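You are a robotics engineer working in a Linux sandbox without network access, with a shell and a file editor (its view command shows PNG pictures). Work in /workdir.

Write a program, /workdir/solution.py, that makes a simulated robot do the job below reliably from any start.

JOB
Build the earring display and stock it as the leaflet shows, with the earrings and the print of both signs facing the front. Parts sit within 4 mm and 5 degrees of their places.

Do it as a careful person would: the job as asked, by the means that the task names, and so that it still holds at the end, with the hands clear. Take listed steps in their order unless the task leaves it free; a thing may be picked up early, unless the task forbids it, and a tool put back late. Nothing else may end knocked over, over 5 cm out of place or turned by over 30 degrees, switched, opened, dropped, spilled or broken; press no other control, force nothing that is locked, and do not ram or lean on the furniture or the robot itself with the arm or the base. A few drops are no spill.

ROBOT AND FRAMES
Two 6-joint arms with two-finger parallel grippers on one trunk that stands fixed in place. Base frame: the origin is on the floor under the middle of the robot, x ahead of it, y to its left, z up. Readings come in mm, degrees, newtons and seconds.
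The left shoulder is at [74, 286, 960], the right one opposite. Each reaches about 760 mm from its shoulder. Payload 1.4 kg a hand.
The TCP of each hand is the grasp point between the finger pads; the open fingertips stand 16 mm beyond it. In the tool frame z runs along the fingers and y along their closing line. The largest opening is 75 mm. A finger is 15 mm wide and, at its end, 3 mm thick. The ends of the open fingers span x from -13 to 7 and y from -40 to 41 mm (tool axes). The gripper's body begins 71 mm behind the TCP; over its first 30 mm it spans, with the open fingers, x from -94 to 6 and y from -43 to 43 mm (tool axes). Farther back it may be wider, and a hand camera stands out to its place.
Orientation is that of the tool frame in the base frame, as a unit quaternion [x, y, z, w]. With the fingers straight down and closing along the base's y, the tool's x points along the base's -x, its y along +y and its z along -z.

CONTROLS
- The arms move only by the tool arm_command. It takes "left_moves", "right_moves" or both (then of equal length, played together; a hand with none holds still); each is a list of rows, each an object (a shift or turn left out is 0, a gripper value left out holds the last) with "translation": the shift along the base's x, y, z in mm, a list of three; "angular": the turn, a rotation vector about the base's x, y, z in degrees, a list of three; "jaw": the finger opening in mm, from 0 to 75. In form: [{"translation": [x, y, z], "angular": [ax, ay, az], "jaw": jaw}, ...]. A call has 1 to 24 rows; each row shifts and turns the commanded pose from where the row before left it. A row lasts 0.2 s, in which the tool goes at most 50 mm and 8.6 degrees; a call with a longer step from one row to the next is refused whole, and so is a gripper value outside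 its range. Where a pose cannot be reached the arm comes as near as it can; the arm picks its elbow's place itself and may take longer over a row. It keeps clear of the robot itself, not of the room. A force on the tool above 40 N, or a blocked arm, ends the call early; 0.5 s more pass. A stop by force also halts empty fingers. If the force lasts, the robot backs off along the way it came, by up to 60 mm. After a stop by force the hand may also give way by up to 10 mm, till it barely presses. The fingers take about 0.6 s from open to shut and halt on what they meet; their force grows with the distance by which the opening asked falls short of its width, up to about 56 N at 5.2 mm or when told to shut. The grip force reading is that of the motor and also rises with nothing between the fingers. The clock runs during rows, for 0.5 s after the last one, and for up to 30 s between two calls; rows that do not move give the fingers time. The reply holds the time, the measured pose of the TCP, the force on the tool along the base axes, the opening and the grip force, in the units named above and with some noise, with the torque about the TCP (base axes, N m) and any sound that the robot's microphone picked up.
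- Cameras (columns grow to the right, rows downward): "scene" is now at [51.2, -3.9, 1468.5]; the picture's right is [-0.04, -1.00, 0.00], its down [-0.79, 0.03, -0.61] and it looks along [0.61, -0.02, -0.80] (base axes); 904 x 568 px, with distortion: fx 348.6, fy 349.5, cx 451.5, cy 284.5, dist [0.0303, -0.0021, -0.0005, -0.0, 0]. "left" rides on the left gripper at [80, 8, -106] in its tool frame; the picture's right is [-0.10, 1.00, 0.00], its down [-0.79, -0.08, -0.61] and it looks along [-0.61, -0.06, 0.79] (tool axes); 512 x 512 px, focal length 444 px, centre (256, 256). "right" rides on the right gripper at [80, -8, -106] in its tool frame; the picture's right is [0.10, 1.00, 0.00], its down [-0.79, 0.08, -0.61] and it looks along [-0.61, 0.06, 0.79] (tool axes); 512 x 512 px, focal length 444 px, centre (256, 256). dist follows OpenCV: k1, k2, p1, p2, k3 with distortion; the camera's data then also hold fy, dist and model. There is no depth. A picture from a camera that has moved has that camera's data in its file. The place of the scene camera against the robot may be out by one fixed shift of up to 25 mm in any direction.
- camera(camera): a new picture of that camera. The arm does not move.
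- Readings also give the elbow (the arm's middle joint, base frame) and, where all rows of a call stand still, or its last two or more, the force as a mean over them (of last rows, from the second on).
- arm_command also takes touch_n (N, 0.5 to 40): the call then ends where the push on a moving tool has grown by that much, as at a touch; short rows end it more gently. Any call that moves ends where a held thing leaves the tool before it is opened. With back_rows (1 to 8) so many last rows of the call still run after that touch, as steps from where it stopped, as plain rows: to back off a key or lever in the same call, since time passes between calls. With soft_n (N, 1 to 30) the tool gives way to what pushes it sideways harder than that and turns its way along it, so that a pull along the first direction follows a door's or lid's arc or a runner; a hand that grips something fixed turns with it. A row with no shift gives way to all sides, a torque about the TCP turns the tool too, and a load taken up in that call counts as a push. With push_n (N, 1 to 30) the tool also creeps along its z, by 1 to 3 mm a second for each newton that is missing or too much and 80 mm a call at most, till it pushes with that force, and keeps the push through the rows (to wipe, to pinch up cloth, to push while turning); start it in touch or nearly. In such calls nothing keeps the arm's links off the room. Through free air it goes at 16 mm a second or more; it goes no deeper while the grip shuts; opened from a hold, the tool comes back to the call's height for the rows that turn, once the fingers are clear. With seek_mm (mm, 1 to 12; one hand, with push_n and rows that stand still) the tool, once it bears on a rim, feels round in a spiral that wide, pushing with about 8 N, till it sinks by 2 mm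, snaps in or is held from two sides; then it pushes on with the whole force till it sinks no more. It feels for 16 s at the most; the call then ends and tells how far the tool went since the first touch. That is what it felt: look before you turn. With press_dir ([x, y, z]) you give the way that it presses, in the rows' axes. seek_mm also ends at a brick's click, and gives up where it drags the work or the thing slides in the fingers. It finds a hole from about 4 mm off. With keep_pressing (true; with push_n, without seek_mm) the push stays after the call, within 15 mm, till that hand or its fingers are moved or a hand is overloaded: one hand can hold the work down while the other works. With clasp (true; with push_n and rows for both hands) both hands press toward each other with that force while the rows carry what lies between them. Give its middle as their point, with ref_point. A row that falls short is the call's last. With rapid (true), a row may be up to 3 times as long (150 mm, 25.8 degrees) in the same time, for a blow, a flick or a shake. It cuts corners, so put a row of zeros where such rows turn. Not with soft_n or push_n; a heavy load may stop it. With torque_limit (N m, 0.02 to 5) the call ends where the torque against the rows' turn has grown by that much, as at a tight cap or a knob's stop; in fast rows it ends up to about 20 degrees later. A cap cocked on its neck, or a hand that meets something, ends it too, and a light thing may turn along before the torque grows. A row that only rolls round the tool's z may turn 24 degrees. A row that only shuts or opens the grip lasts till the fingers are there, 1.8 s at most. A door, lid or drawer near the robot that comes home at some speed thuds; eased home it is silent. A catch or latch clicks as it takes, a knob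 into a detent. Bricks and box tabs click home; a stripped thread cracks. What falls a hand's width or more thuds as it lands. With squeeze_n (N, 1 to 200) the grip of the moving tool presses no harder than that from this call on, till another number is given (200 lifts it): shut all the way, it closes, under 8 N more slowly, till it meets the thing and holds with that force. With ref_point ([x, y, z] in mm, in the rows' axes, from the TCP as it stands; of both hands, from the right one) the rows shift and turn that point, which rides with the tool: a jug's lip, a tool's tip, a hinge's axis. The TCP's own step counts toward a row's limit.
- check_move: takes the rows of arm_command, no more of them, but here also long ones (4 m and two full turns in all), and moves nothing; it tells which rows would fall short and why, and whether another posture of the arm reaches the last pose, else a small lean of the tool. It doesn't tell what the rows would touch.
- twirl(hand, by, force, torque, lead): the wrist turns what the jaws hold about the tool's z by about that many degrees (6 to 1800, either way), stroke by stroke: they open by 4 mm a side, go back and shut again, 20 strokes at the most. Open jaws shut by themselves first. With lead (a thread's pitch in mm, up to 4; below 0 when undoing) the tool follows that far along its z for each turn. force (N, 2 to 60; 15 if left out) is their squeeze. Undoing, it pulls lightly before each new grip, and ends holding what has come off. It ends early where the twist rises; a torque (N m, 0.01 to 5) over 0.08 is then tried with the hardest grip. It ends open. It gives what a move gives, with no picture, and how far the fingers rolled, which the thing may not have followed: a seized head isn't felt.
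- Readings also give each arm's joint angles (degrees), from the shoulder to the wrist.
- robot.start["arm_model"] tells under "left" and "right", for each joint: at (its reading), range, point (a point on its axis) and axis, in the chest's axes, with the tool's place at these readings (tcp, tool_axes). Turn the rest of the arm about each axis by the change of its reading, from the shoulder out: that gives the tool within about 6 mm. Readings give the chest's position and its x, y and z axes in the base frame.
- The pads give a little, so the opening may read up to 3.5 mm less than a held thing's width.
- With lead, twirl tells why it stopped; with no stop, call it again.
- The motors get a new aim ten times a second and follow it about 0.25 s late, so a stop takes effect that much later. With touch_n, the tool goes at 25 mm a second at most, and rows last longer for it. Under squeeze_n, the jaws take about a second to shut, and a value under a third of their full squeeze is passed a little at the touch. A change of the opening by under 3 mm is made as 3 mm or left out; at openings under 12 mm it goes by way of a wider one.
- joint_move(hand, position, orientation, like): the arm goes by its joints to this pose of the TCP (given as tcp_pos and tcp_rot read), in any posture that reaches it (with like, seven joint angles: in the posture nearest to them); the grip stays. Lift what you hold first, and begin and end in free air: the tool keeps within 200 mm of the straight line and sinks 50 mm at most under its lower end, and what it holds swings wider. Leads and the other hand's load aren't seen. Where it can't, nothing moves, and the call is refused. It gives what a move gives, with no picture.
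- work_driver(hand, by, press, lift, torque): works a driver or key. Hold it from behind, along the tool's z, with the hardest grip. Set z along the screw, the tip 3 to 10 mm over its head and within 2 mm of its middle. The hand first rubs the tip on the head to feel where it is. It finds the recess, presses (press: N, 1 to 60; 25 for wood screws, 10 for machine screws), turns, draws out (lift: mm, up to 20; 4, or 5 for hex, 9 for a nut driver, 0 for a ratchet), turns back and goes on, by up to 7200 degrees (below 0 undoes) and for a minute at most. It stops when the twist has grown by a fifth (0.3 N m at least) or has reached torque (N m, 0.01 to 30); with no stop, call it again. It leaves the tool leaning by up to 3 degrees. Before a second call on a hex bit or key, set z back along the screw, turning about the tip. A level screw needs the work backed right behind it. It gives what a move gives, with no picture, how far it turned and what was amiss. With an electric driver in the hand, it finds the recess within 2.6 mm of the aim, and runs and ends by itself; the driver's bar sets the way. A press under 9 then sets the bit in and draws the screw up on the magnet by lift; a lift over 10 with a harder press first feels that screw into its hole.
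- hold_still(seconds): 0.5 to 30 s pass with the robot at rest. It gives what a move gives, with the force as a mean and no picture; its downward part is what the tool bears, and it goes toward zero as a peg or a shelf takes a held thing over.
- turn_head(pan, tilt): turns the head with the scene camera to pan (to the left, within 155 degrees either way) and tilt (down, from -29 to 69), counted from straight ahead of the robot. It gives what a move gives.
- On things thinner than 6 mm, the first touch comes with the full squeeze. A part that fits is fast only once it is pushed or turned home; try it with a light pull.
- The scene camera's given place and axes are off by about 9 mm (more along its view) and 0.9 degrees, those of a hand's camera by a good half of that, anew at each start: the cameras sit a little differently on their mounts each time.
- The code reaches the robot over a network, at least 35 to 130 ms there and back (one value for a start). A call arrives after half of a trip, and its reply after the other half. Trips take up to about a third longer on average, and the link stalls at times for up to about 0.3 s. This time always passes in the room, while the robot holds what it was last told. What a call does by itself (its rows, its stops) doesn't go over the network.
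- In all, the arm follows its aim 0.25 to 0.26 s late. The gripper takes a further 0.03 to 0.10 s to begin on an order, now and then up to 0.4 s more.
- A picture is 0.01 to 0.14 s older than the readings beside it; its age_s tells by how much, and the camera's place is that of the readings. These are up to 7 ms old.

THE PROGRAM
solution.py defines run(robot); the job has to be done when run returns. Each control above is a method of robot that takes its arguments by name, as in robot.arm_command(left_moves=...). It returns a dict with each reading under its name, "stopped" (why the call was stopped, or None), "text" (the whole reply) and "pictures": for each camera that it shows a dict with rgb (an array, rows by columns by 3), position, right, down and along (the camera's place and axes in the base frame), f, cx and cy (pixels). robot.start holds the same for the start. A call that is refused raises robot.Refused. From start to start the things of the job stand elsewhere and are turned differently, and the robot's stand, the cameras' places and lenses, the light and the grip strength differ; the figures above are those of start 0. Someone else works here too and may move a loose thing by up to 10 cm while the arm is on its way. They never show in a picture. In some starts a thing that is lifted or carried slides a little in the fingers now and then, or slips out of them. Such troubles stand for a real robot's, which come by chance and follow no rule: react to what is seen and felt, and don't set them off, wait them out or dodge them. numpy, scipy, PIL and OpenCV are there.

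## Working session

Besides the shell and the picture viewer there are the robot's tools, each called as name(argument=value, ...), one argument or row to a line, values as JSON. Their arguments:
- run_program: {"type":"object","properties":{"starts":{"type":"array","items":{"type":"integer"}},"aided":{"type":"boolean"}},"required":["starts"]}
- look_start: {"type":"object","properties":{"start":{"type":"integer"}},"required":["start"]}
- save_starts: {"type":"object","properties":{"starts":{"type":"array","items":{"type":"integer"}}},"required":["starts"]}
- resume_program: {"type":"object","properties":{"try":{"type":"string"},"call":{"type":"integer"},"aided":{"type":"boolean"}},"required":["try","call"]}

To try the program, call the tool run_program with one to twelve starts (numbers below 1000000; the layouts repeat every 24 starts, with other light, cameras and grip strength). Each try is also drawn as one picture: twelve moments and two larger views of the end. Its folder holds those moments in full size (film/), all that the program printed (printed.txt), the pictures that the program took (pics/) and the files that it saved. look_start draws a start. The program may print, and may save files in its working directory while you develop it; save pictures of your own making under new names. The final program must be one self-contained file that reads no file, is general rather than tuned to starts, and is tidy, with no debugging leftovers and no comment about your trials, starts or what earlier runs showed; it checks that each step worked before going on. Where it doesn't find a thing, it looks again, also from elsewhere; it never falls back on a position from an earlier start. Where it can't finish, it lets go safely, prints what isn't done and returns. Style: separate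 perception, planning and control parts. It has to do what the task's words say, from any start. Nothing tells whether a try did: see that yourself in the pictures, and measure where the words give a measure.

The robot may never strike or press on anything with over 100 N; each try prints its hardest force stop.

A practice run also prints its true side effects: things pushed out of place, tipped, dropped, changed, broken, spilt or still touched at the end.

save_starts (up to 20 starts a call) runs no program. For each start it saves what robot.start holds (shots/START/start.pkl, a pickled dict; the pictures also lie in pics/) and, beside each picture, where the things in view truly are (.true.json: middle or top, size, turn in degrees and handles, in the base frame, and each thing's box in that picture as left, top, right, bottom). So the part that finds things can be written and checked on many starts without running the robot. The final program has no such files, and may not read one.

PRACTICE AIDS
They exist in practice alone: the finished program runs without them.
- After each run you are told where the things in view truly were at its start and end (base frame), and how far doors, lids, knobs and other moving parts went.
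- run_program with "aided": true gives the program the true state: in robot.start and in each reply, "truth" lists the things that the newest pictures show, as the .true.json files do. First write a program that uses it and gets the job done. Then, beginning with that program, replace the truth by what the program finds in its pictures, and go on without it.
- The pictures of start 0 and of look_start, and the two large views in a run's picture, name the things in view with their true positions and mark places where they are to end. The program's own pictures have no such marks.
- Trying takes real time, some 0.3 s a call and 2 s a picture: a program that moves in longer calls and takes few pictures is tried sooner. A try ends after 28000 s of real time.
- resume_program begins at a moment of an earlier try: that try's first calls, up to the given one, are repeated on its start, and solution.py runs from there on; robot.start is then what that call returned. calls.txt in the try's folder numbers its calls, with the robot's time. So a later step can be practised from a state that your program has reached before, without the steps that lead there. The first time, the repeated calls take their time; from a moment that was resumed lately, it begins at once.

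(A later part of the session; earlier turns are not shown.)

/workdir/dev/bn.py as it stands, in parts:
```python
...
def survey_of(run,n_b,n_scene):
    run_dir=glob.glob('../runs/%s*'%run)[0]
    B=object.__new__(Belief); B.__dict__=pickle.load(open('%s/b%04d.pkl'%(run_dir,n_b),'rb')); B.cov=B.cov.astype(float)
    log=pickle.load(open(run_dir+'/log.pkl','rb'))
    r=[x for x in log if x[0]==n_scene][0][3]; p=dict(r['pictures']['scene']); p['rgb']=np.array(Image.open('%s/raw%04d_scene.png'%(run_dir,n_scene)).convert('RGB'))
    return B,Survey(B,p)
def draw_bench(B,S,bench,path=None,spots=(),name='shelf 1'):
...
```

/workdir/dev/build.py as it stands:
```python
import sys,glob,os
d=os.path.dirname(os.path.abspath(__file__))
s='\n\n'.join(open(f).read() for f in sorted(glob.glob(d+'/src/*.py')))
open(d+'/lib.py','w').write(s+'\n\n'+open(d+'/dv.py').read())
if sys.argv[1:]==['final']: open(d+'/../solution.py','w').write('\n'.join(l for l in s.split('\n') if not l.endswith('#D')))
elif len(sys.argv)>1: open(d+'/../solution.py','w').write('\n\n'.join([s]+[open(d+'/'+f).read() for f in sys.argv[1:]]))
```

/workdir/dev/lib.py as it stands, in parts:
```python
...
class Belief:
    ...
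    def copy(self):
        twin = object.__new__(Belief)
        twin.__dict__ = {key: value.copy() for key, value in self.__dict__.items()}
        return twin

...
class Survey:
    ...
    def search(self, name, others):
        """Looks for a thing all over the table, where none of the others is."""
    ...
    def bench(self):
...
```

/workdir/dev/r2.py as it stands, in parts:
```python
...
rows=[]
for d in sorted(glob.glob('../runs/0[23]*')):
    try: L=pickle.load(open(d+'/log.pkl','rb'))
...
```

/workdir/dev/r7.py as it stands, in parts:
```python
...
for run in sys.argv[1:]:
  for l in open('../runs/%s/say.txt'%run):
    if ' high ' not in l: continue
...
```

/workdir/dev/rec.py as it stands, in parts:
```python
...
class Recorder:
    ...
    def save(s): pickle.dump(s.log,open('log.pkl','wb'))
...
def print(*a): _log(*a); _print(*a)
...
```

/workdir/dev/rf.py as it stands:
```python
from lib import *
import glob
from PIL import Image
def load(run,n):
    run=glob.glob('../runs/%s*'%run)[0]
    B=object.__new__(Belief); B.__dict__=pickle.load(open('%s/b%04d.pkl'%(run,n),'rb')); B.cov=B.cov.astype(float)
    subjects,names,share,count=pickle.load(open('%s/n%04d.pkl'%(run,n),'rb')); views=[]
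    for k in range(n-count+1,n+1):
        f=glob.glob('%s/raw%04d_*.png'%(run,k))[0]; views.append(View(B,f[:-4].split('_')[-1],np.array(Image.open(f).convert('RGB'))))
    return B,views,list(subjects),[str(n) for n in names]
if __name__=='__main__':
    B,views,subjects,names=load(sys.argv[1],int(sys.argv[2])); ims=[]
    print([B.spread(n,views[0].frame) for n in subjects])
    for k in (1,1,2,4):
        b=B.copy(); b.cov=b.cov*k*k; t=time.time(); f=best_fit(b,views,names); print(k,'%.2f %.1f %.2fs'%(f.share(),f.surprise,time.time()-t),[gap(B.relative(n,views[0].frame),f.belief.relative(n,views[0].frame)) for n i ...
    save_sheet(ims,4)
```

run_program(
  starts=[15,18,19,20,21,22],
  aided=true,
)

```text
start 15: the program ran to its end; ended at 44 s after 22 calls; force stops 0; side effects: none; picture: runs/039_start15/film.png
truly, at the start (base frame, mm): display base middle [549.0, -42.0, 750.0], turned -95.0 degrees; stepped side middle [553.0, 238.0, 851.0], turned -101.0 degrees; stepped side middle [537.0, 160.0, 851.0], turned -101.0 degrees; display shelf middle [326.0, 186.0, 746.0], turned -93.0 degrees; display shelf middle [400.0, 227.0, 746.0], turned -87.0 degrees; display shelf middle [378.0, -62.0, 746.0], turned -84.0 degrees; pink earring card middle [470.0, -328.0, 774.0], turned -92.0 degrees; teal earring card middle [403.0, -239.0, 774.0], turned -92.0 degrees; white earring card middle [468.0, -415.0, 774.0], turned -92.0 degrees; pink earring card middle [398.0, -413.0, 774.0], turned -92.0 degrees; teal earring card middle [473.0, -241.0, 774.0], turned -92.0 degrees; white earring card middle [400.0, -326.0, 774.0], turned -92.0 degrees; header sign middle [612.0, -332.0, 766.0], turned -92.0 degrees; price sign middle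 [542.0, -330.0, 765.0], turned -92.0 degrees; floor fan vanes middle [437.0, -716.0, 990.0], turned to 0.0 degrees (shut 0.0, open 180.0); slotted rest middle [545.0, 199.0, 747.0], turned -101.0 degrees
truly, at the end (base frame, mm): display base middle [549.0, -42.0, 750.0], turned -95.0 degrees; stepped side middle [553.0, 238.0, 851.0], turned -101.0 degrees; stepped side middle [537.0, 160.0, 851.0], turned -101.0 degrees; display shelf middle [326.0, 186.0, 746.0], turned -93.0 degrees; display shelf middle [400.0, 227.0, 746.0], turned -87.0 degrees; display shelf middle [378.0, -62.0, 746.0], turned -84.0 degrees; pink earring card middle [470.0, -328.0, 774.0], turned -92.0 degrees; teal earring card middle [403.0, -239.0, 774.0], turned -92.0 degrees; white earring card middle [468.0, -415.0, 774.0], turned -92.0 degrees; pink earring card middle [398.0, -413.0, 774.0], turned -92.0 degrees; teal earring card middle [473.0, -241.0, 774.0], turned -92.0 degrees; white earring card middle [400.0, -326.0, 774.0], turned -92.0 degrees; header sign middle [612.0, -332.0, 766.0], turned -92.0 degrees; price sign middle [542.0, -330.0, 765.0], turned -92.0 degrees; candle lid middle [400.0, 485.0, 748.0], turned -90.0 degrees; candle lid middle [400.0, 570.0, 748.0], turned -90.0 degrees
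truly, parts that move: floor fan vanes turns from 0 (shut) to 180 (open) degrees: 0 at the start, 0 to 0 on the way, 0 at the end

start 18: the program ran to its end; ended at 47 s after 22 calls; force stops 0; side effects: none; picture: runs/039_start18/film.png
truly, at the start (base frame, mm): display base middle [546.0, 1.0, 750.0], turned -77.0 degrees; stepped side middle [605.0, 301.0, 851.0], turned -94.0 degrees; stepped side middle [599.0, 222.0, 851.0], turned -94.0 degrees; display shelf middle [334.0, 307.0, 746.0], turned -98.0 degrees; display shelf middle [444.0, 313.0, 746.0], turned -106.0 degrees; display shelf middle [365.0, -31.0, 746.0], turned -79.0 degrees; pink earring card middle [480.0, -296.0, 774.0], turned -91.0 degrees; teal earring card middle [411.0, -209.0, 774.0], turned -91.0 degrees; white earring card middle [479.0, -383.0, 774.0], turned -91.0 degrees; pink earring card middle [409.0, -383.0, 774.0], turned -91.0 degrees; teal earring card middle [481.0, -209.0, 774.0], turned -91.0 degrees; white earring card middle [410.0, -296.0, 774.0], turned -91.0 degrees; header sign middle [622.0, -298.0, 766.0], turned -91.0 degrees; price sign middle [552.0, -297.0, 765.0], turned -91.0 degrees; card rest middle [517.0, -297.0, 749.0], turned -91.0 degrees
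truly, at the end (base frame, mm): display base middle [546.0, 1.0, 750.0], turned -77.0 degrees; stepped side middle [605.0, 301.0, 851.0], turned -94.0 degrees; stepped side middle [599.0, 222.0, 851.0], turned -94.0 degrees; display shelf middle [334.0, 307.0, 746.0], turned -98.0 degrees; display shelf middle [444.0, 313.0, 746.0], turned -106.0 degrees; display shelf middle [365.0, -31.0, 746.0], turned -79.0 degrees; pink earring card middle [480.0, -296.0, 774.0], turned -91.0 degrees; teal earring card middle [411.0, -209.0, 774.0], turned -91.0 degrees; white earring card middle [479.0, -383.0, 774.0], turned -91.0 degrees; pink earring card middle [409.0, -383.0, 774.0], turned -91.0 degrees; teal earring card middle [481.0, -209.0, 774.0], turned -91.0 degrees; white earring card middle [410.0, -296.0, 774.0], turned -91.0 degrees; header sign middle [622.0, -298.0, 766.0], turned -91.0 degrees; price sign middle [552.0, -297.0, 765.0], turned -91.0 degrees; candle lid middle [400.0, 535.0, 748.0], turned -90.0 degrees; candle lid middle [400.0, 620.0, 748.0], turned -90.0 degrees
truly, parts that move: floor fan vanes turns from 0 (shut) to 180 (open) degrees: 0 at the start, 0 to 0 on the way, 0 at the end

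start 19: the program ran to its end; ended at 47 s after 22 calls; force stops 0; side effects: none; picture: runs/039_start19/film.png
truly, at the start (base frame, mm): display base middle [534.0, -33.0, 750.0], turned -86.0 degrees; stepped side middle [546.0, 245.0, 851.0], turned -74.0 degrees; stepped side middle [567.0, 168.0, 851.0], turned -74.0 degrees; display shelf middle [331.0, 226.0, 746.0], turned 91.0 degrees; display shelf middle [418.0, 212.0, 746.0], turned -87.0 degrees; display shelf middle [329.0, -65.0, 746.0], turned 116.0 degrees; pink earring card middle [460.0, -324.0, 774.0], turned -96.0 degrees; teal earring card middle [400.0, -230.0, 774.0], turned -96.0 degrees; white earring card middle [450.0, -410.0, 774.0], turned -96.0 degrees; pink earring card middle [381.0, -403.0, 774.0], turned -96.0 degrees; teal earring card middle [469.0, -237.0, 774.0], turned -96.0 degrees; white earring card middle [390.0, -316.0, 774.0], turned -96.0 degrees; header sign middle [600.0, -339.0, 766.0], turned -96.0 degrees; price sign middle [531.0, -332.0, 765.0], turned -96.0 degrees; floor fan vanes middle [437.0, -716.0, 990.0], turned to 0.0 degrees (shut 0.0, open 180.0); slotted rest middle [556.0, 207.0, 747.0], turned -74.0 degrees
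truly, at the end (base frame, mm): display base middle [534.0, -33.0, 750.0], turned -86.0 degrees; stepped side middle [546.0, 245.0, 851.0], turned -74.0 degrees; stepped side middle [567.0, 168.0, 851.0], turned -74.0 degrees; display shelf middle [331.0, 226.0, 746.0], turned 91.0 degrees; display shelf middle [418.0, 212.0, 746.0], turned -87.0 degrees; display shelf middle [329.0, -65.0, 746.0], turned 116.0 degrees; pink earring card middle [460.0, -324.0, 774.0], turned -96.0 degrees; teal earring card middle [400.0, -230.0, 774.0], turned -96.0 degrees; white earring card middle [450.0, -410.0, 774.0], turned -96.0 degrees; pink earring card middle [381.0, -403.0, 774.0], turned -96.0 degrees; teal earring card middle [469.0, -237.0, 774.0], turned -96.0 degrees; white earring card middle [390.0, -316.0, 774.0], turned -96.0 degrees; header sign middle [600.0, -339.0, 766.0], turned -96.0 degrees; price sign middle [531.0, -332.0, 765.0], turned -96.0 degrees; candle lid middle [400.0, 485.0, 748.0], turned -90.0 degrees; candle lid middle [400.0, 570.0, 748.0], turned -90.0 degrees
truly, parts that move: floor fan vanes turns from 0 (shut) to 180 (open) degrees: 0 at the start, 0 to 0 on the way, 0 at the end

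start 20: the program ran to its end; ended at 44 s after 22 calls; force stops 0; side effects: none; picture: runs/039_start20/film.png
truly, at the start (base frame, mm): display base middle [523.0, -105.0, 750.0], turned -87.0 degrees; stepped side middle [566.0, 221.0, 851.0], turned -59.0 degrees; stepped side middle [607.0, 152.0, 851.0], turned -59.0 degrees; display shelf middle [329.0, 204.0, 746.0], turned 86.0 degrees; display shelf middle [438.0, 211.0, 746.0], turned -87.0 degrees; display shelf middle [345.0, -127.0, 746.0], turned -75.0 degrees; pink earring card middle [471.0, -399.0, 774.0], turned -87.0 degrees; teal earring card middle [398.0, -315.0, 774.0], turned -87.0 degrees; white earring card middle [475.0, -486.0, 774.0], turned -87.0 degrees; pink earring card middle [405.0, -489.0, 774.0], turned -87.0 degrees; teal earring card middle [468.0, -312.0, 774.0], turned -87.0 degrees; white earring card middle [402.0, -402.0, 774.0], turned -87.0 degrees; header sign middle [613.0, -393.0, 766.0], turned -87.0 degrees; price sign middle [543.0, -396.0, 765.0], turned -87.0 degrees; floor fan vanes middle [437.0, -766.0, 990.0], turned to 0.0 degrees (shut 0.0, open 180.0); slotted rest middle [586.0, 186.0, 747.0], turned -59.0 degrees
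truly, at the end (base frame, mm): display base middle [523.0, -105.0, 750.0], turned -87.0 degrees; stepped side middle [566.0, 221.0, 851.0], turned -59.0 degrees; stepped side middle [607.0, 152.0, 851.0], turned -59.0 degrees; display shelf middle [329.0, 204.0, 746.0], turned 86.0 degrees; display shelf middle [438.0, 211.0, 746.0], turned -87.0 degrees; display shelf middle [345.0, -127.0, 746.0], turned -75.0 degrees; pink earring card middle [471.0, -399.0, 774.0], turned -87.0 degrees; teal earring card middle [398.0, -315.0, 774.0], turned -87.0 degrees; white earring card middle [475.0, -486.0, 774.0], turned -87.0 degrees; pink earring card middle [405.0, -489.0, 774.0], turned -87.0 degrees; teal earring card middle [468.0, -312.0, 774.0], turned -87.0 degrees; white earring card middle [402.0, -402.0, 774.0], turned -87.0 degrees; header sign middle [613.0, -393.0, 766.0], turned -87.0 degrees; price sign middle [543.0, -396.0, 765.0], turned -87.0 degrees; candle lid middle [400.0, 435.0, 748.0], turned -90.0 degrees; candle lid middle [400.0, 520.0, 748.0], turned -90.0 degrees
truly, parts that move: floor fan vanes turns from 0 (shut) to 180 (open) degrees: 0 at the start, 0 to 0 on the way, 0 at the end

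start 21: the program ran to its end; ended at 49 s after 22 calls; force stops 0; side effects: none; picture: runs/039_start21/film.png
truly, at the start (base frame, mm): display base middle [524.0, -46.0, 750.0], turned -79.0 degrees; stepped side middle [583.0, 223.0, 851.0], turned -86.0 degrees; stepped side middle [589.0, 144.0, 851.0], turned -86.0 degrees; display shelf middle [372.0, 208.0, 746.0], turned 75.0 degrees; display shelf middle [455.0, 210.0, 746.0], turned -91.0 degrees; display shelf middle [359.0, -87.0, 746.0], turned 97.0 degrees; pink earring card middle [532.0, -341.0, 774.0], turned -84.0 degrees; teal earring card middle [454.0, -261.0, 774.0], turned -84.0 degrees; pink earring card middle [471.0, -434.0, 774.0], turned -84.0 degrees; teal earring card middle [524.0, -254.0, 774.0], turned -84.0 degrees; white earring card middle [463.0, -347.0, 774.0], turned -84.0 degrees; header sign middle [673.0, -327.0, 766.0], turned -84.0 degrees; price sign middle [604.0, -334.0, 765.0], turned -84.0 degrees; card rest middle [569.0, -337.0, 749.0], turned -84.0 degrees; slotted rest middle [586.0, 184.0, 747.0], turned -86.0 degrees
truly, at the end (base frame, mm): display base middle [524.0, -46.0, 750.0], turned -79.0 degrees; stepped side middle [583.0, 223.0, 851.0], turned -86.0 degrees; stepped side middle [589.0, 144.0, 851.0], turned -86.0 degrees; display shelf middle [372.0, 208.0, 746.0], turned 75.0 degrees; display shelf middle [455.0, 210.0, 746.0], turned -91.0 degrees; display shelf middle [359.0, -87.0, 746.0], turned 97.0 degrees; pink earring card middle [532.0, -341.0, 774.0], turned -84.0 degrees; teal earring card middle [454.0, -261.0, 774.0], turned -84.0 degrees; white earring card middle [541.0, -427.0, 774.0], turned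 -84.0 degrees; pink earring card middle [471.0, -434.0, 774.0], turned -84.0 degrees; teal earring card middle [524.0, -254.0, 774.0], turned -84.0 degrees; white earring card middle [463.0, -347.0, 774.0], turned -84.0 degrees; header sign middle [673.0, -327.0, 766.0], turned -84.0 degrees; price sign middle [604.0, -334.0, 765.0], turned -84.0 degrees; candle lid middle [450.0, 485.0, 748.0], turned -90.0 degrees; candle lid middle [450.0, 570.0, 748.0], turned -90.0 degrees
truly, parts that move: floor fan vanes turns from 0 (shut) to 180 (open) degrees: 0 at the start, 0 to 0 on the way, 0 at the end

start 22: the program ran to its end; ended at 43 s after 22 calls; force stops 0; side effects: none; picture: runs/039_start22/film.png
truly, at the start (base frame, mm): display base middle [516.0, -110.0, 750.0], turned -94.0 degrees; stepped side middle [612.0, 192.0, 851.0], turned -90.0 degrees; stepped side middle [612.0, 112.0, 851.0], turned -90.0 degrees; display shelf middle [369.0, 140.0, 746.0], turned -103.0 degrees; display shelf middle [549.0, 50.0, 746.0], turned 178.0 degrees; display shelf middle [322.0, -83.0, 746.0], turned 94.0 degrees; pink earring card middle [433.0, -392.0, 774.0], turned -86.0 degrees; teal earring card middle [358.0, -310.0, 774.0], turned -86.0 degrees; white earring card middle [438.0, -479.0, 774.0], turned -86.0 degrees; pink earring card middle [368.0, -483.0, 774.0], turned -86.0 degrees; teal earring card middle [427.0, -305.0, 774.0], turned -86.0 degrees; white earring card middle [363.0, -397.0, 774.0], turned -86.0 degrees; header sign middle [574.0, -383.0, 766.0], turned -86.0 degrees; price sign middle [504.0, -388.0, 765.0], turned -86.0 degrees; floor fan vanes middle [437.0, -766.0, 990.0], turned to 0.0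 degrees (shut 0.0, open 180.0); card rest middle [469.0, -390.0, 749.0], turned -86.0 degrees
truly, at the end (base frame, mm): display base middle [516.0, -110.0, 750.0], turned -94.0 degrees; stepped side middle [612.0, 192.0, 851.0], turned -90.0 degrees; stepped side middle [612.0, 112.0, 851.0], turned -90.0 degrees; display shelf middle [369.0, 140.0, 746.0], turned -103.0 degrees; display shelf middle [549.0, 50.0, 746.0], turned 178.0 degrees; display shelf middle [322.0, -83.0, 746.0], turned 94.0 degrees; pink earring card middle [433.0, -392.0, 774.0], turned -86.0 degrees; teal earring card middle [358.0, -310.0, 774.0], turned -86.0 degrees; white earring card middle [438.0, -479.0, 774.0], turned -86.0 degrees; pink earring card middle [368.0, -483.0, 774.0], turned -86.0 degrees; teal earring card middle [427.0, -305.0, 774.0], turned -86.0 degrees; white earring card middle [363.0, -397.0, 774.0], turned -86.0 degrees; header sign middle [574.0, -383.0, 766.0], turned -86.0 degrees; price sign middle [504.0, -388.0, 765.0], turned -86.0 degrees; candle lid middle [400.0, 435.0, 748.0], turned -90.0 degrees; candle lid middle [400.0, 520.0, 748.0], turned -90.0 degrees
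truly, parts that move: floor fan vanes turns from 0 (shut) to 180 (open) degrees: 0 at the start, 0 to 0 on the way, 0 at the end
```

```bash
cd /workdir/dev; python3 build.py dv.py rec.py; ls ../runs | tail -7; ls ../runs/039_start15
```

```text
038_start41
039_start15
039_start18
039_start19
039_start20
039_start21
039_start22
b0012.pkl
b0021.pkl
calls.txt
film
film.png
fit0012.jpg
fit0021.jpg
log.pkl
n0012.pkl
n0021.pkl
pics
printed.txt
raw0004_scene.png
raw0007_left.png
raw0009_left.png
raw0011_left.png
raw0012_left.png
raw0016_right.png
raw0018_right.png
raw0020_right.png
raw0021_right.png
say.txt
solution.py
```

```bash
cd /workdir/dev; cat > collect.py <<'E'
from bn import *
import re
out={}
for d in sorted(glob.glob('../runs/0[23]*')):
    if not os.path.exists(d+'/say.txt') or not os.path.exists(d+'/log.pkl'): continue
    s=int(d.split('start')[1]); t=open(d+'/say.txt').read(); m=re.search(r'^(\d+) calibrated right',t,re.M)
    if not m: continue
    n=int(m.group(1)); scenes=[int(os.path.basename(f)[3:7]) for f in sorted(glob.glob(d+'/raw*_scene.png'))]; scenes=[k for k in scenes if k<n]
    try:
        B,S=survey_of(os.path.basename(d),n,scenes[-1])
        out.setdefault(s%24,[]).append((os.path.basename(d),n,scenes[-1]))
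    except Exception as e: print(d,repr(e))
pickle.dump(out,open('surveys.pkl','wb'))
ims=[]
for s in range(24):
    B,S=survey_of(*out[s][-1]); bench=S.bench(); im=draw_bench(B,S,bench)[20:330,60:640].copy(); cv2.putText(im,str(s),(5,30),0,1,(0,0,255),2); ims.append(im); print(s,out[s][-1],len(out[s]),round(bench.front),round(bench.left),round(bench.right))
for k in (0,1): Image.fromarray(np.vstack([np.hstack(ims[12*k+3*r:12*k+3*r+3]) for r in range(4)])).save('benches%d.png'%k)
E
python3 collect.py
```

```text
0 ('037_start24', 21, 4) 2 360 443 -482
1 ('038_start25', 21, 4) 1 382 459 -462
2 ('028_start50', 21, 4) 3 384 534 -380
3 ('028_start27', 21, 4) 1 376 450 -457
4 ('030_start52', 32, 15) 2 344 445 -477
5 ('027_start5', 21, 4) 2 318 495 -408
6 ('038_start30', 21, 4) 1 322 447 -473
7 ('032_start55', 37, 19) 2 320 332 -480
8 ('036_start56', 21, 4) 2 376 547 -362
9 ('031_start33', 21, 4) 1 382 552 -377
10 ('038_start34', 21, 4) 1 330 599 -321
11 ('038_start35', 21, 4) 1 336 445 -466
12 ('035_start36', 21, 4) 1 322 607 -324
13 ('025_start13', 21, 4) 1 262 400 -495
14 ('035_start38', 21, 4) 2 330 496 -423
15 ('039_start15', 21, 4) 1 272 450 -464
16 ('036_start40', 21, 4) 1 320 550 -366
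17 ('038_start41', 32, 15) 3 400 481 -439
18 ('039_start18', 21, 4) 1 280 496 -425
19 ('039_start19', 21, 4) 1 274 443 -468
20 ('039_start20', 21, 4) 1 268 396 -534
21 ('039_start21', 21, 4) 1 330 448 -475
22 ('039_start22', 21, 4) 1 272 401 -527
23 ('035_start47', 21, 4) 1 340 546 -353
```

View /workdir/dev/benches0.png

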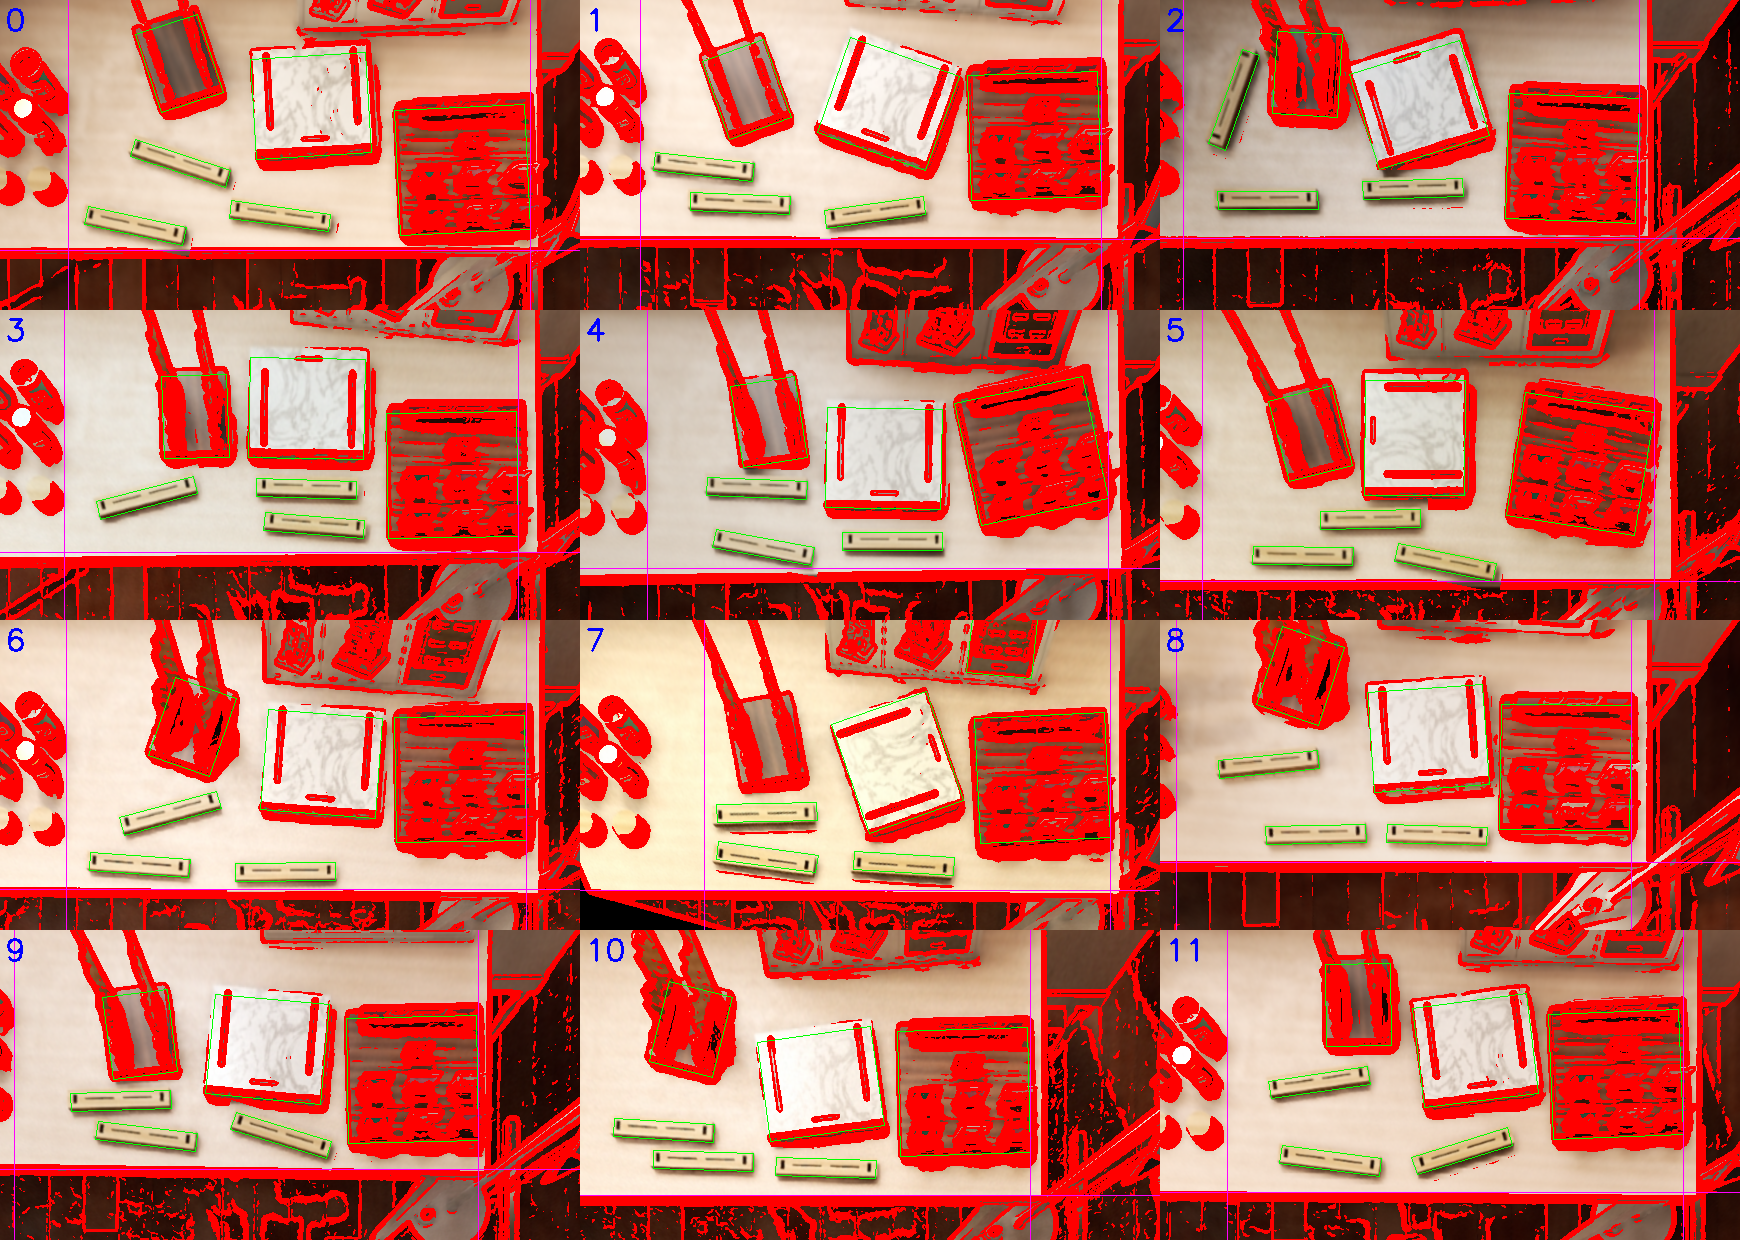

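```bash
cd /workdir/dev; cat src/d_vision.py; grep -n "def apart" -A14 src/b_models.py; grep -n "def footprint" -A8 src/b_models.py
```

```text
# ======================================================================================
# Perception: fitting the models' edges to a picture
# ======================================================================================

class View:
    """What a camera takes in from where it is believed to be; the picture may be still to come."""

    def __init__(self, belief, camera, rgb=None, focal=FOCAL, centre=(255.5, 255.5), size=(PIXELS, PIXELS)):
        self.camera, self.frame = camera, f'{camera} camera'
        self.focal, self.centre, self.size = focal, np.array(centre), np.array(size)
        self.image = None if rgb is None else cv2.GaussianBlur(rgb.astype(np.float32), (0, 0), .6)
        self.mask = self.robot_mask(belief)

    def project(self, points):
        return points[..., :2] / np.maximum(points[..., 2:], 4) * self.focal + self.centre

    def robot_mask(self, belief):
        """Where the robot's own arms are in the way."""
        mask = np.zeros(self.size[::-1], np.uint8)
        for hand in HANDS:
            to_camera = belief.relative(hand, self.frame)
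            doubt = belief.spread(hand, self.frame)[:3].max()
            for hull in hand_hulls(belief.opening[hand]):
                points = carry(to_camera, hull)
                if points[:, 2].min() > 0 or hand == self.camera:
                    outline = cv2.convexHull(self.project(points).astype(np.int32))
                    margin = 4 + min(25, 1.5 * doubt * self.focal / max(points[:, 2].mean(), 60))
                    cv2.fillConvexPoly(mask, outline, 1)
                    cv2.polylines(mask, [outline], True, 1, int(2 * margin))
            if hand != self.camera:
                links, radii = arm_balls(hand, belief.true_joints(hand))
                centres = np.vstack([carry(to_camera, HAND_BALLS[:, :3]),
                                     carry(inverse(belief.world(self.frame)), links)])
                for centre, radius in zip(centres, np.r_[HAND_BALLS[:, 3], radii] + min(doubt, 15)):
                    if centre[2] > radius:
                        cv2.circle(mask, self.project(centre).astype(int), int(radius * self.focal / centre[2]), 1, -1)
        return mask > 0

    def shows(self, points):
        pixels = self.project(points)
        inside = (points[:, 2] > 20) & (pixels > 4).all(1) & (pixels < self.size - 5).all(1)
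        inside[inside] = ~self.mask[tuple(pixels[inside, ::-1].astype(int).T)]
        return inside


class Dots:
    """Dots on model edges as some views should show them, and how each moves across its edge with the state."""

    def __init__(self, pieces):
        """A piece: view, owner, pose in the camera, its sensitivity, points, tangents, bright sides, edges."""
        columns = []
        for number, (view, owner, T, sensitivity, points, tangents, bright, edges) in enumerate(pieces):
            seen = carry(T, points)
            pixels = view.project(seen)
            along = view.project(carry(T, points + .1 * tangents)) - pixels
            normal = along[:, ::-1] * (-1, 1) / length(along)[:, None]
            polarity = np.sign(((view.project(carry(T, points + .1 * bright)) - pixels) * normal).sum(1))
            scale = view.focal / seen[:, 2:]
            by_shift = np.c_[normal, -(normal * seen[:, :2]).sum(1) / seen[:, 2]] * scale @ T[:3, :3]
            by_state = np.c_[by_shift, np.cross(points, by_shift) * RAD] @ sensitivity
            columns.append((np.full(len(points), view.camera), np.full(len(points), owner), pixels, normal, polarity,
                            by_state, scale[:, 0], edges + 1000 * number))
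        self.views = list(dict.fromkeys(piece[0] for piece in pieces))
        self.camera, self.owner, self.pixels, self.normal, self.polarity, self.by_state, scale, edges = \
            (np.concatenate(column) for column in zip(*columns))
        _, self.edge, counts = np.unique(edges, return_inverse=True, return_counts=True)
        self.fellows = counts[self.edge]
        self.vote = np.minimum(1, np.sqrt(4 / self.fellows))
        self.weight = 1 / (.35 ** 2 + (.1 * scale) ** 2) / np.maximum(1, self.fellows / 3)

    def peaks(self, reach):
        shown = [(view, self.camera == view.camera) for view in self.views]
        found = [edge_peaks(view.image, self.pixels[own], self.normal[own], self.polarity[own], reach)
                 for view, own in shown if own.any()]
        return [np.concatenate(column) for column in zip(*found)]


def dots_of_things(belief, views, names):
    pieces = []
    for view in views:
        to_things = {name: belief.relative(view.frame, name) for name in belief.things()}
        for name in names:
            shape, T = shape_of(name), inverse(to_things[name])
            to_eye = to_things[name][:3, 3] - shape.points
            to_eye /= length(to_eye)[:, None]
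            facing, other_facing = (to_eye * shape.face).sum(1), (to_eye * shape.other_face).sum(1)
            crease = (facing > 0) & (other_facing > 0)
            on_top = shape.face[:, 2] > .5
            chosen = np.flatnonzero((np.maximum(facing, other_facing) > .03) & (on_top | ~crease)
                                    & (np.abs((to_eye * shape.tangent).sum(1)) < .97)
                                    & view.shows(carry(T, shape.points)))
            for other, to_other in to_things.items():
                lifted = shape.points[chosen] + .2 * (shape.face[chosen] + shape.other_face[chosen])
                hidden = shape_of(other).hides(to_other[:3, 3], carry(to_other @ T, lifted))
                chosen = chosen[~hidden]
            shaded = (facing > 0) & on_top & (crease | shape.rim)
            pieces.append((view, name, T, belief.sensitivity(name, view.frame), shape.points[chosen],
                           shape.tangent[chosen], -(shape.other_face * shaded[:, None])[chosen], shape.edge[chosen]))
    return Dots(pieces)


FINGER_OUTLINE = np.array([[6.8, 25.2, -55.4], [6.6, 7.5, -12.6], [6.5, 2.65, 15], [5.6, .2, 15],
                           [-5.4, -.2, 13.7], [-32.4, .9, -16]])


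def dots_of_fingers(belief, view):
    """The outline of the camera's own dark fingers against the table."""
    hand, pieces = view.camera, []
    edges = np.repeat(np.arange(5), (14, 10, 2, 3, 14))
    along = np.concatenate([np.linspace(0, 1, count + 2)[1:-1] for count in np.bincount(edges)])
    T = belief.relative(hand, view.frame)
    for outline, way in zip(finger_pair(FINGER_OUTLINE, belief.opening[hand]), (1, -1)):
        tangents = np.diff(outline, axis=0)[edges]
        points = outline[edges] + along[:, None] * tangents
        tangents /= length(tangents)[:, None]
        outward = way * np.cross(points - inverse(T)[:3, 3], tangents)
        chosen = (np.abs(view.project(carry(T, points)) - view.centre) < view.size / 2 - 5).all(1)
        pieces.append((view, hand, T, belief.sensitivity(hand, view.frame), points[chosen], tangents[chosen],
                       (outward / length(outward)[:, None])[chosen], edges[chosen]))
    return Dots(pieces)


def sample(image, pixels):
    return cv2.remap(image, pixels.astype(np.float32), None, cv2.INTER_LINEAR, borderMode=cv2.BORDER_REPLICATE)


def edge_peaks(image, pixels, normal, polarity, reach):
    """The strongest picture edges along each dot's normal: offsets in pixels and strengths from 0 to 1."""
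    steps = np.arange(-reach - 1, reach + 1.01, .5)
    line = pixels[:, None] + normal[:, None] * steps[:, None]
    aside = (normal[:, ::-1] * (-1, 1))[:, None]
    profile = np.mean([sample(image, line + k * aside) for k in (-2, -.7, .7, 2)], axis=0)
    rise, colour = profile[:, 2:] - profile[:, :-2], profile[:, 1:-1]
    light, light_rise = colour.mean(2), rise.mean(2)
    hue_rise = rise - colour * (light_rise / (light + 1))[..., None]
    slope = np.sqrt(light_rise ** 2 + 2 * (hue_rise ** 2).sum(2))
    before, here, after = slope[:, :-2], slope[:, 1:-1], slope[:, 2:]
    peak = (here >= after) & (here > before) & (light_rise[:, 1:-1] * polarity[:, None] >= 0)
    clearness = (here / (light[:, 1:-1] + 40)) ** 2
    strength = peak * clearness / (clearness + .045 ** 2)
    offset = steps[2:-2] + peak * .25 * (after - before) / np.maximum(2 * here - after - before, 1e-6)
    # The camera's tone curve draws an edge toward its dark side.
    contrast = np.pad((light[:, 4:] - light[:, :-4]) / (light[:, 4:] + light[:, :-4] + 20), ((0, 0), (1, 1)), 'edge')
    offset += .31 * contrast + .12 * np.tanh(10 * contrast)
    best = np.argsort(-strength, axis=1)[:, :3 + reach // 8]
    return np.take_along_axis(offset, best, 1), np.take_along_axis(strength, best, 1)


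def search_change(moves, spots, offset, strength, beam=120):
    """The change of state that puts most dots on picture edges.

    A beam search: one dot after another is paired with each picture edge near it, or with none.
    Each pairing narrows the guess, and guesses are ranked by how well all dots could still fit.
    """
    some = np.argsort(RANDOM.exponential(size=len(moves)) / spots.vote)[:220]
    moves, offset, strength = moves[some], offset[some].astype(np.float32), strength[some].astype(np.float32)
    sizes, ways = np.linalg.eigh(moves.T @ moves / len(moves))
    ways = ways.T[-np.clip((sizes > .15 ** 2).sum(), 1, 16):]
    moves = (moves @ ways.T).astype(np.float32)
    pairs = (moves[:, :, None] * moves[:, None]).reshape(len(moves), -1)
    mean, cov = np.zeros((1, len(ways)), np.float32), np.eye(len(ways), dtype=np.float32)[None]
    # A dot is a good one to pair if its neighbours on the same edge see picture edges at the same offsets.
    alike = np.exp(-.5 * (offset[:, None, :, None] - offset[None, :, None]) ** 2 / 2) * strength[None, :, None]
    fellows = spots.edge[some][:, None] == spots.edge[some]
    backing = strength * (alike.max(3) * fellows[..., None]).sum(1) / (1 + fellows.sum(1))[:, None]
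    fresh = np.ones(len(moves))
    for _ in range(2 * len(ways) + 4):
        variance = cov.reshape(len(cov), -1) @ pairs.T
        appeal = np.sqrt(variance[:20].mean(0)) * backing.max(1) * fresh
        k = appeal.argmax()
        if variance[:20, k].mean() < .5:
            break
        fresh[fellows[k]] *= .5
        fresh[k] = 0
        spread = variance[:, k] + .5
        gain = cov @ moves[k] / spread[:, None]
        miss = offset[k] - (mean @ moves[k])[:, None]
        guess, peak = np.nonzero((miss ** 2 < 12 * spread[:, None]) & (strength[k] > .15) & (spread[:, None] > 1.2))
        narrowed = cov - gain[:, :, None] * gain[:, None] * spread[:, None, None]
        mean = np.concatenate([mean, mean[guess] + gain[guess] * miss[guess, peak][:, None]])
        cov = np.concatenate([cov, narrowed[guess]])
        variance = (cov.reshape(len(cov), -1) @ pairs.T).clip(0)[..., None] + 1
        fit = strength * np.exp(-.5 * (offset - (mean @ moves.T)[..., None]) ** 2 / variance) / variance ** .25
        merit = fit.max(2).mean(1) - .002 * (mean ** 2).sum(1)
        best = np.argsort(-merit)[:beam]
        mean, cov = mean[best], cov[best]
    return mean[0] @ ways


class Fit:
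    """The belief corrected by pictures, and for each thing how many of its dots lie on picture edges."""

    def __init__(self, belief, dots_in):
        self.belief, self.found, self.expected, self.surprise = belief, {}, {}, 0
        root = belief.cov_root()
        state, trial = np.zeros(root.shape[1]), belief
        for narrowing in (1, .15, 0):
            spots = dots_in(trial)
            if len(spots.owner) < 6:
                return
            moves = spots.by_state @ root
            doubt = narrowing * np.percentile(length(moves), 80)
            offset, strength = spots.peaks(int(np.clip(3 + 3 * doubt, 4, 120)))
            step = narrowing * search_change(narrowing * moves, spots, offset, strength) if doubt > .8 else 0 * state
            for blur in (1.5, 1, .7, .7):
                miss = offset - (moves @ step)[:, None]
                trust = strength * np.exp(-.5 * (miss / blur) ** 2)
                miss, trust = miss[np.arange(len(miss)), trust.argmax(1)], trust.max(1)
                # An edge that shows only here and there is more likely chance.
                wholeness = np.bincount(spots.edge, trust)[spots.edge] / spots.fellows
                weight = spots.weight * trust * np.minimum(1, 2 * wholeness)
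                information = moves.T * weight @ moves + np.eye(len(state))
                step = step + np.linalg.solve(information, moves.T @ (weight * miss) - state - step)
            state = state + step
            trial = belief.changed(root @ state)
        trial.cov = root @ np.linalg.solve(information, root.T)
        self.belief, self.spots, self.trust, self.surprise = trial, spots, trust, length(state)
        for name in set(spots.owner):
            votes = spots.vote * (spots.owner == name)
            self.found[name], self.expected[name] = votes @ trust, votes.sum()
            # A hand's own camera sees what it holds edge-on, and cannot outvote the other one.
            afar = votes * (spots.camera != belief.parent[name])
            if afar.sum() > 10:
                self.found[name] = min(self.found[name], afar @ trust * votes.sum() / afar.sum())

    def share(self, name=None):
        """The part of the expected dots that was found, of one thing or of all."""
        names = [name] if name else self.found
        return sum(self.found.get(n, 0) for n in names) / (2 + sum(self.expected.get(n, 0) for n in names))

    def merit(self):
        shares = [self.share(name) for name in self.found if self.expected[name] > 12]
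        return (2 * self.share() + min(shares, default=self.share())) / 3


def loosened(belief, names, freedom):
    """The belief with more doubt about some poses, each in the ways that it can move."""
    trial = belief.copy()
    for name in names:
        if name in HANDS:
            trial.loosen(name, freedom * TOOL_SPREAD)
        elif belief.parent[name] in HANDS:
            trial.allow_slip(name, 1.5 * freedom)
            trial.allow_slide(name, freedom ** 2)
        elif belief.parent[name] == 'table':
            trial.loosen(name, freedom * lying(1.5, .6))
        else:
            trial.loosen(name, 2 * freedom * np.array(SHIFTINESS[kind_of(name)]))
    return trial


def best_fit(belief, views, names, loose=(), plausible=lambda belief: True):
    """Fits the named things.  If they match poorly, the loose poses get more freedom: all at once, then one by one."""
    def fitted(trial, names):
        fit = Fit(trial, lambda guess: dots_of_things(guess, views, names))
        if not (plausible(fit.belief) and all(fit.belief.within_fingers(name) for name in names)):
            fit.found.clear()
        return fit

    best = fitted(belief, names)
    for freedom in (1, 2.5, 0, 2.5):
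        if best.merit() < .64:
            fit = fitted(loosened(belief, loose, freedom), names)
            best = fit if fit.merit() > best.merit() + .03 else best
    for name in loose:
        if best.share() > .35 and best.expected.get(name, 0) > 12 and best.share(name) < .66:
            alone = fitted(loosened(best.belief, [name], 4), [name])
            if alone.share() > best.share(name) + .06:
                best = max(best, fitted(loosened(alone.belief, loose, .3), names), key=Fit.merit)
    return best


def upright(belief, card, lean=0):
    """A card's pose in its shelf; it may lean to the front by an angle."""
    depth = SLOT_DEPTH['card']
    place = shift(np.sign(belief.local[card][0, 3]) * CARD_X, 0, SHAPES['shelf'].size[2] - depth)
    return place @ turn_about(depth / 2 * Z, X, lean)


def lean_sensitivity(belief, cards):
    return np.array([belief.sensitivity(card, belief.parent[card])[3] for card in cards])


def card_lean(belief, views, card):
    """How far a card leans to the front in its slot, which the belief takes in.  None if the pictures do not tell."""
    results, spread = [], [.7, .3, .3, .7, .2, .5]
    for lean in np.linspace(-CARD_LEAN, CARD_LEAN, 7):
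        trial = belief.copy()
        trial.put(card, belief.parent[card], upright(belief, card, lean), spread)
        fit = Fit(trial, lambda guess: dots_of_things(guess, views, [card]))
        results.append((fit.share() - .01 * fit.surprise ** 2, gap(upright(belief, card), fit.belief.local[card])[3]))
    share, lean = max(results)
    if share < max([.35] + [rival for rival, other in results if abs(other - lean) > 3.2]) + .1:
        return None
    belief.put(card, belief.parent[card], upright(belief, card, lean), spread)
    return lean
312:def apart(name, spots, other, other_spot):
313-    """The widest gap, seen from above, between a thing at many spots and another thing; below zero if they overlap."""
314-    def one_way(box, visitor, T):
315-        points = carry(T, shape_of(visitor).footprint())[..., :2]
316-        return (np.maximum(points.min(-2), -points.max(-2)) - shape_of(box).size[:2] / 2).max(-1)
317-
318-    return np.maximum(one_way(other, name, inverse(flat(other_spot)) @ flat(spots)),
319-                      one_way(name, other, flat(spots * (0, 0, -1)) @ flat((other_spot - spots * (1, 1, 0)))))
193:    def footprint(self, pitch=1000):
194-        ring = grid(*self.bounds.T[:2], (0,))[[0, 1, 3, 2, 0]]
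195-        return np.vstack([dots(a, b, pitch)[1:] for a, b in zip(ring, ring[1:])])
196-
197-    def distance(self, points):
198-        beyond = np.maximum(self.low - points[:, None], points[:, None] - self.high)
199-        return (length(np.maximum(beyond, 0)) + np.minimum(beyond.max(2), 0)).min(1)
200-
201-
```

```bash
cd /workdir/runs; cut -c1-170 038_start34/say.txt | tail -32; ls 038_start34 | grep scene | head -20
```

```text
199     catch18 [-3.3,3.1,12.1] [-6.1,2.8,30.9] [-3.9,-6.4,-0.3] lean [-2.7,-0.3]
202     catch24 [3.4,-1.5,7.4] [-2.,-0.7,27.1] [-4.2,-6.7,0.] lean [-1.3,-0.2]
205     catch17 [3.5,-2.,3.9] [-2.6,0.7,18.5] [-4.1,-4.9,0.7] lean [-4.1,-0.1]
208     catch18 [2.9,-1.2,4.1] [-2.3,1.8,12.2] [-4.4,-2.8,0.9] lean [-2.8,1.3]
211     catch24 [2.9,-1.,0.8] [-1.,-0.3,7.4] [-3.8,-2.2,0.2] lean [-5.5,-2.7]
214     press_home [2.2,-0.6,-0.3] [-0.4,-0.6,0.7] [-0.1,-0.3,0.] lean [-4.2,-2.9]
217     straighten [1.7,-0.4,-0.6] [-0.4,-0.5,0.6] [-0.1,-0.4,-0.] lean [-1.2,-0.1]
222     DONE [1.2,-0.2,-0.6] [-0.4,-0.5,0.1] [-0.2,-0.3,-0.1] -0.47 T[338,79,786]/-91/0
222 INSTALL shelf 3 left 4.40 -1 [-4.1,0.,18.1] [0.3,0.,-1.]
232 close 56.00 [-0.9,-0.7,-0.6,0.1,-0.2,0.1]
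236 held 35.20 [-0.8,0.1,0.7,0.,-0.3,0.1]
Trying again: stopped in row 8 (left hand): the held thing left the tool; the commanded pose is now the measured one.
The shelf 3 has slipped out of the hand.
238 LOST shelf 3 [327.3,380.8,903.2]
   search shelf 2 0.66 [363. 397. 101.]
   search shelf 3 0.35 [ 276. -405.   -1.]
   search shelf 3 0.33 [ 224. -414.   -1.]
   search shelf 3 0.32 [ 281. -408.   -1.]
Trying again: not found: shelf 3.
   search shelf 3 0.35 [ 206. -390.   -1.]
   search shelf 3 0.33 [ 245. -416.   -1.]
   search shelf 3 0.30 [ 198. -381.   -1.]
Trying again: not found: shelf 3.
   search shelf 3 0.33 [ 239. -413.    0.]
   search shelf 3 0.43 [ 396. -506.  144.]
   search shelf 3 0.32 [ 203. -389.   -0.]
Trying again: not found: shelf 3.
   search shelf 3 0.35 [ 205. -383.   -2.]
   search shelf 3 0.35 [ 216. -398.   -2.]
   search shelf 3 0.32 [ 294. -436.   -1.]
Giving up: not found: shelf 3.  Not done: shelf 2, shelf 3, card 1, card 2, card 3, card 4, card 5, card 6, price, header, card rest, upright cards.
end t=399
raw0004_scene.png
raw0243_scene.png
raw0245_scene.png
raw0247_scene.png
raw0252_scene.png
raw0254_scene.png
raw0256_scene.png
raw0261_scene.png
raw0263_scene.png
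raw0265_scene.png
raw0270_scene.png
raw0272_scene.png
raw0274_scene.png
```

```bash
cd /workdir/dev; python3 -c "
from PIL import Image
im=Image.open('../runs/038_start34/raw0243_scene.png'); im.crop((200,150,620,450)).resize((1260,900),Image.BICUBIC).save('/tmp/s34.png')"
```

```text
(no output)
```

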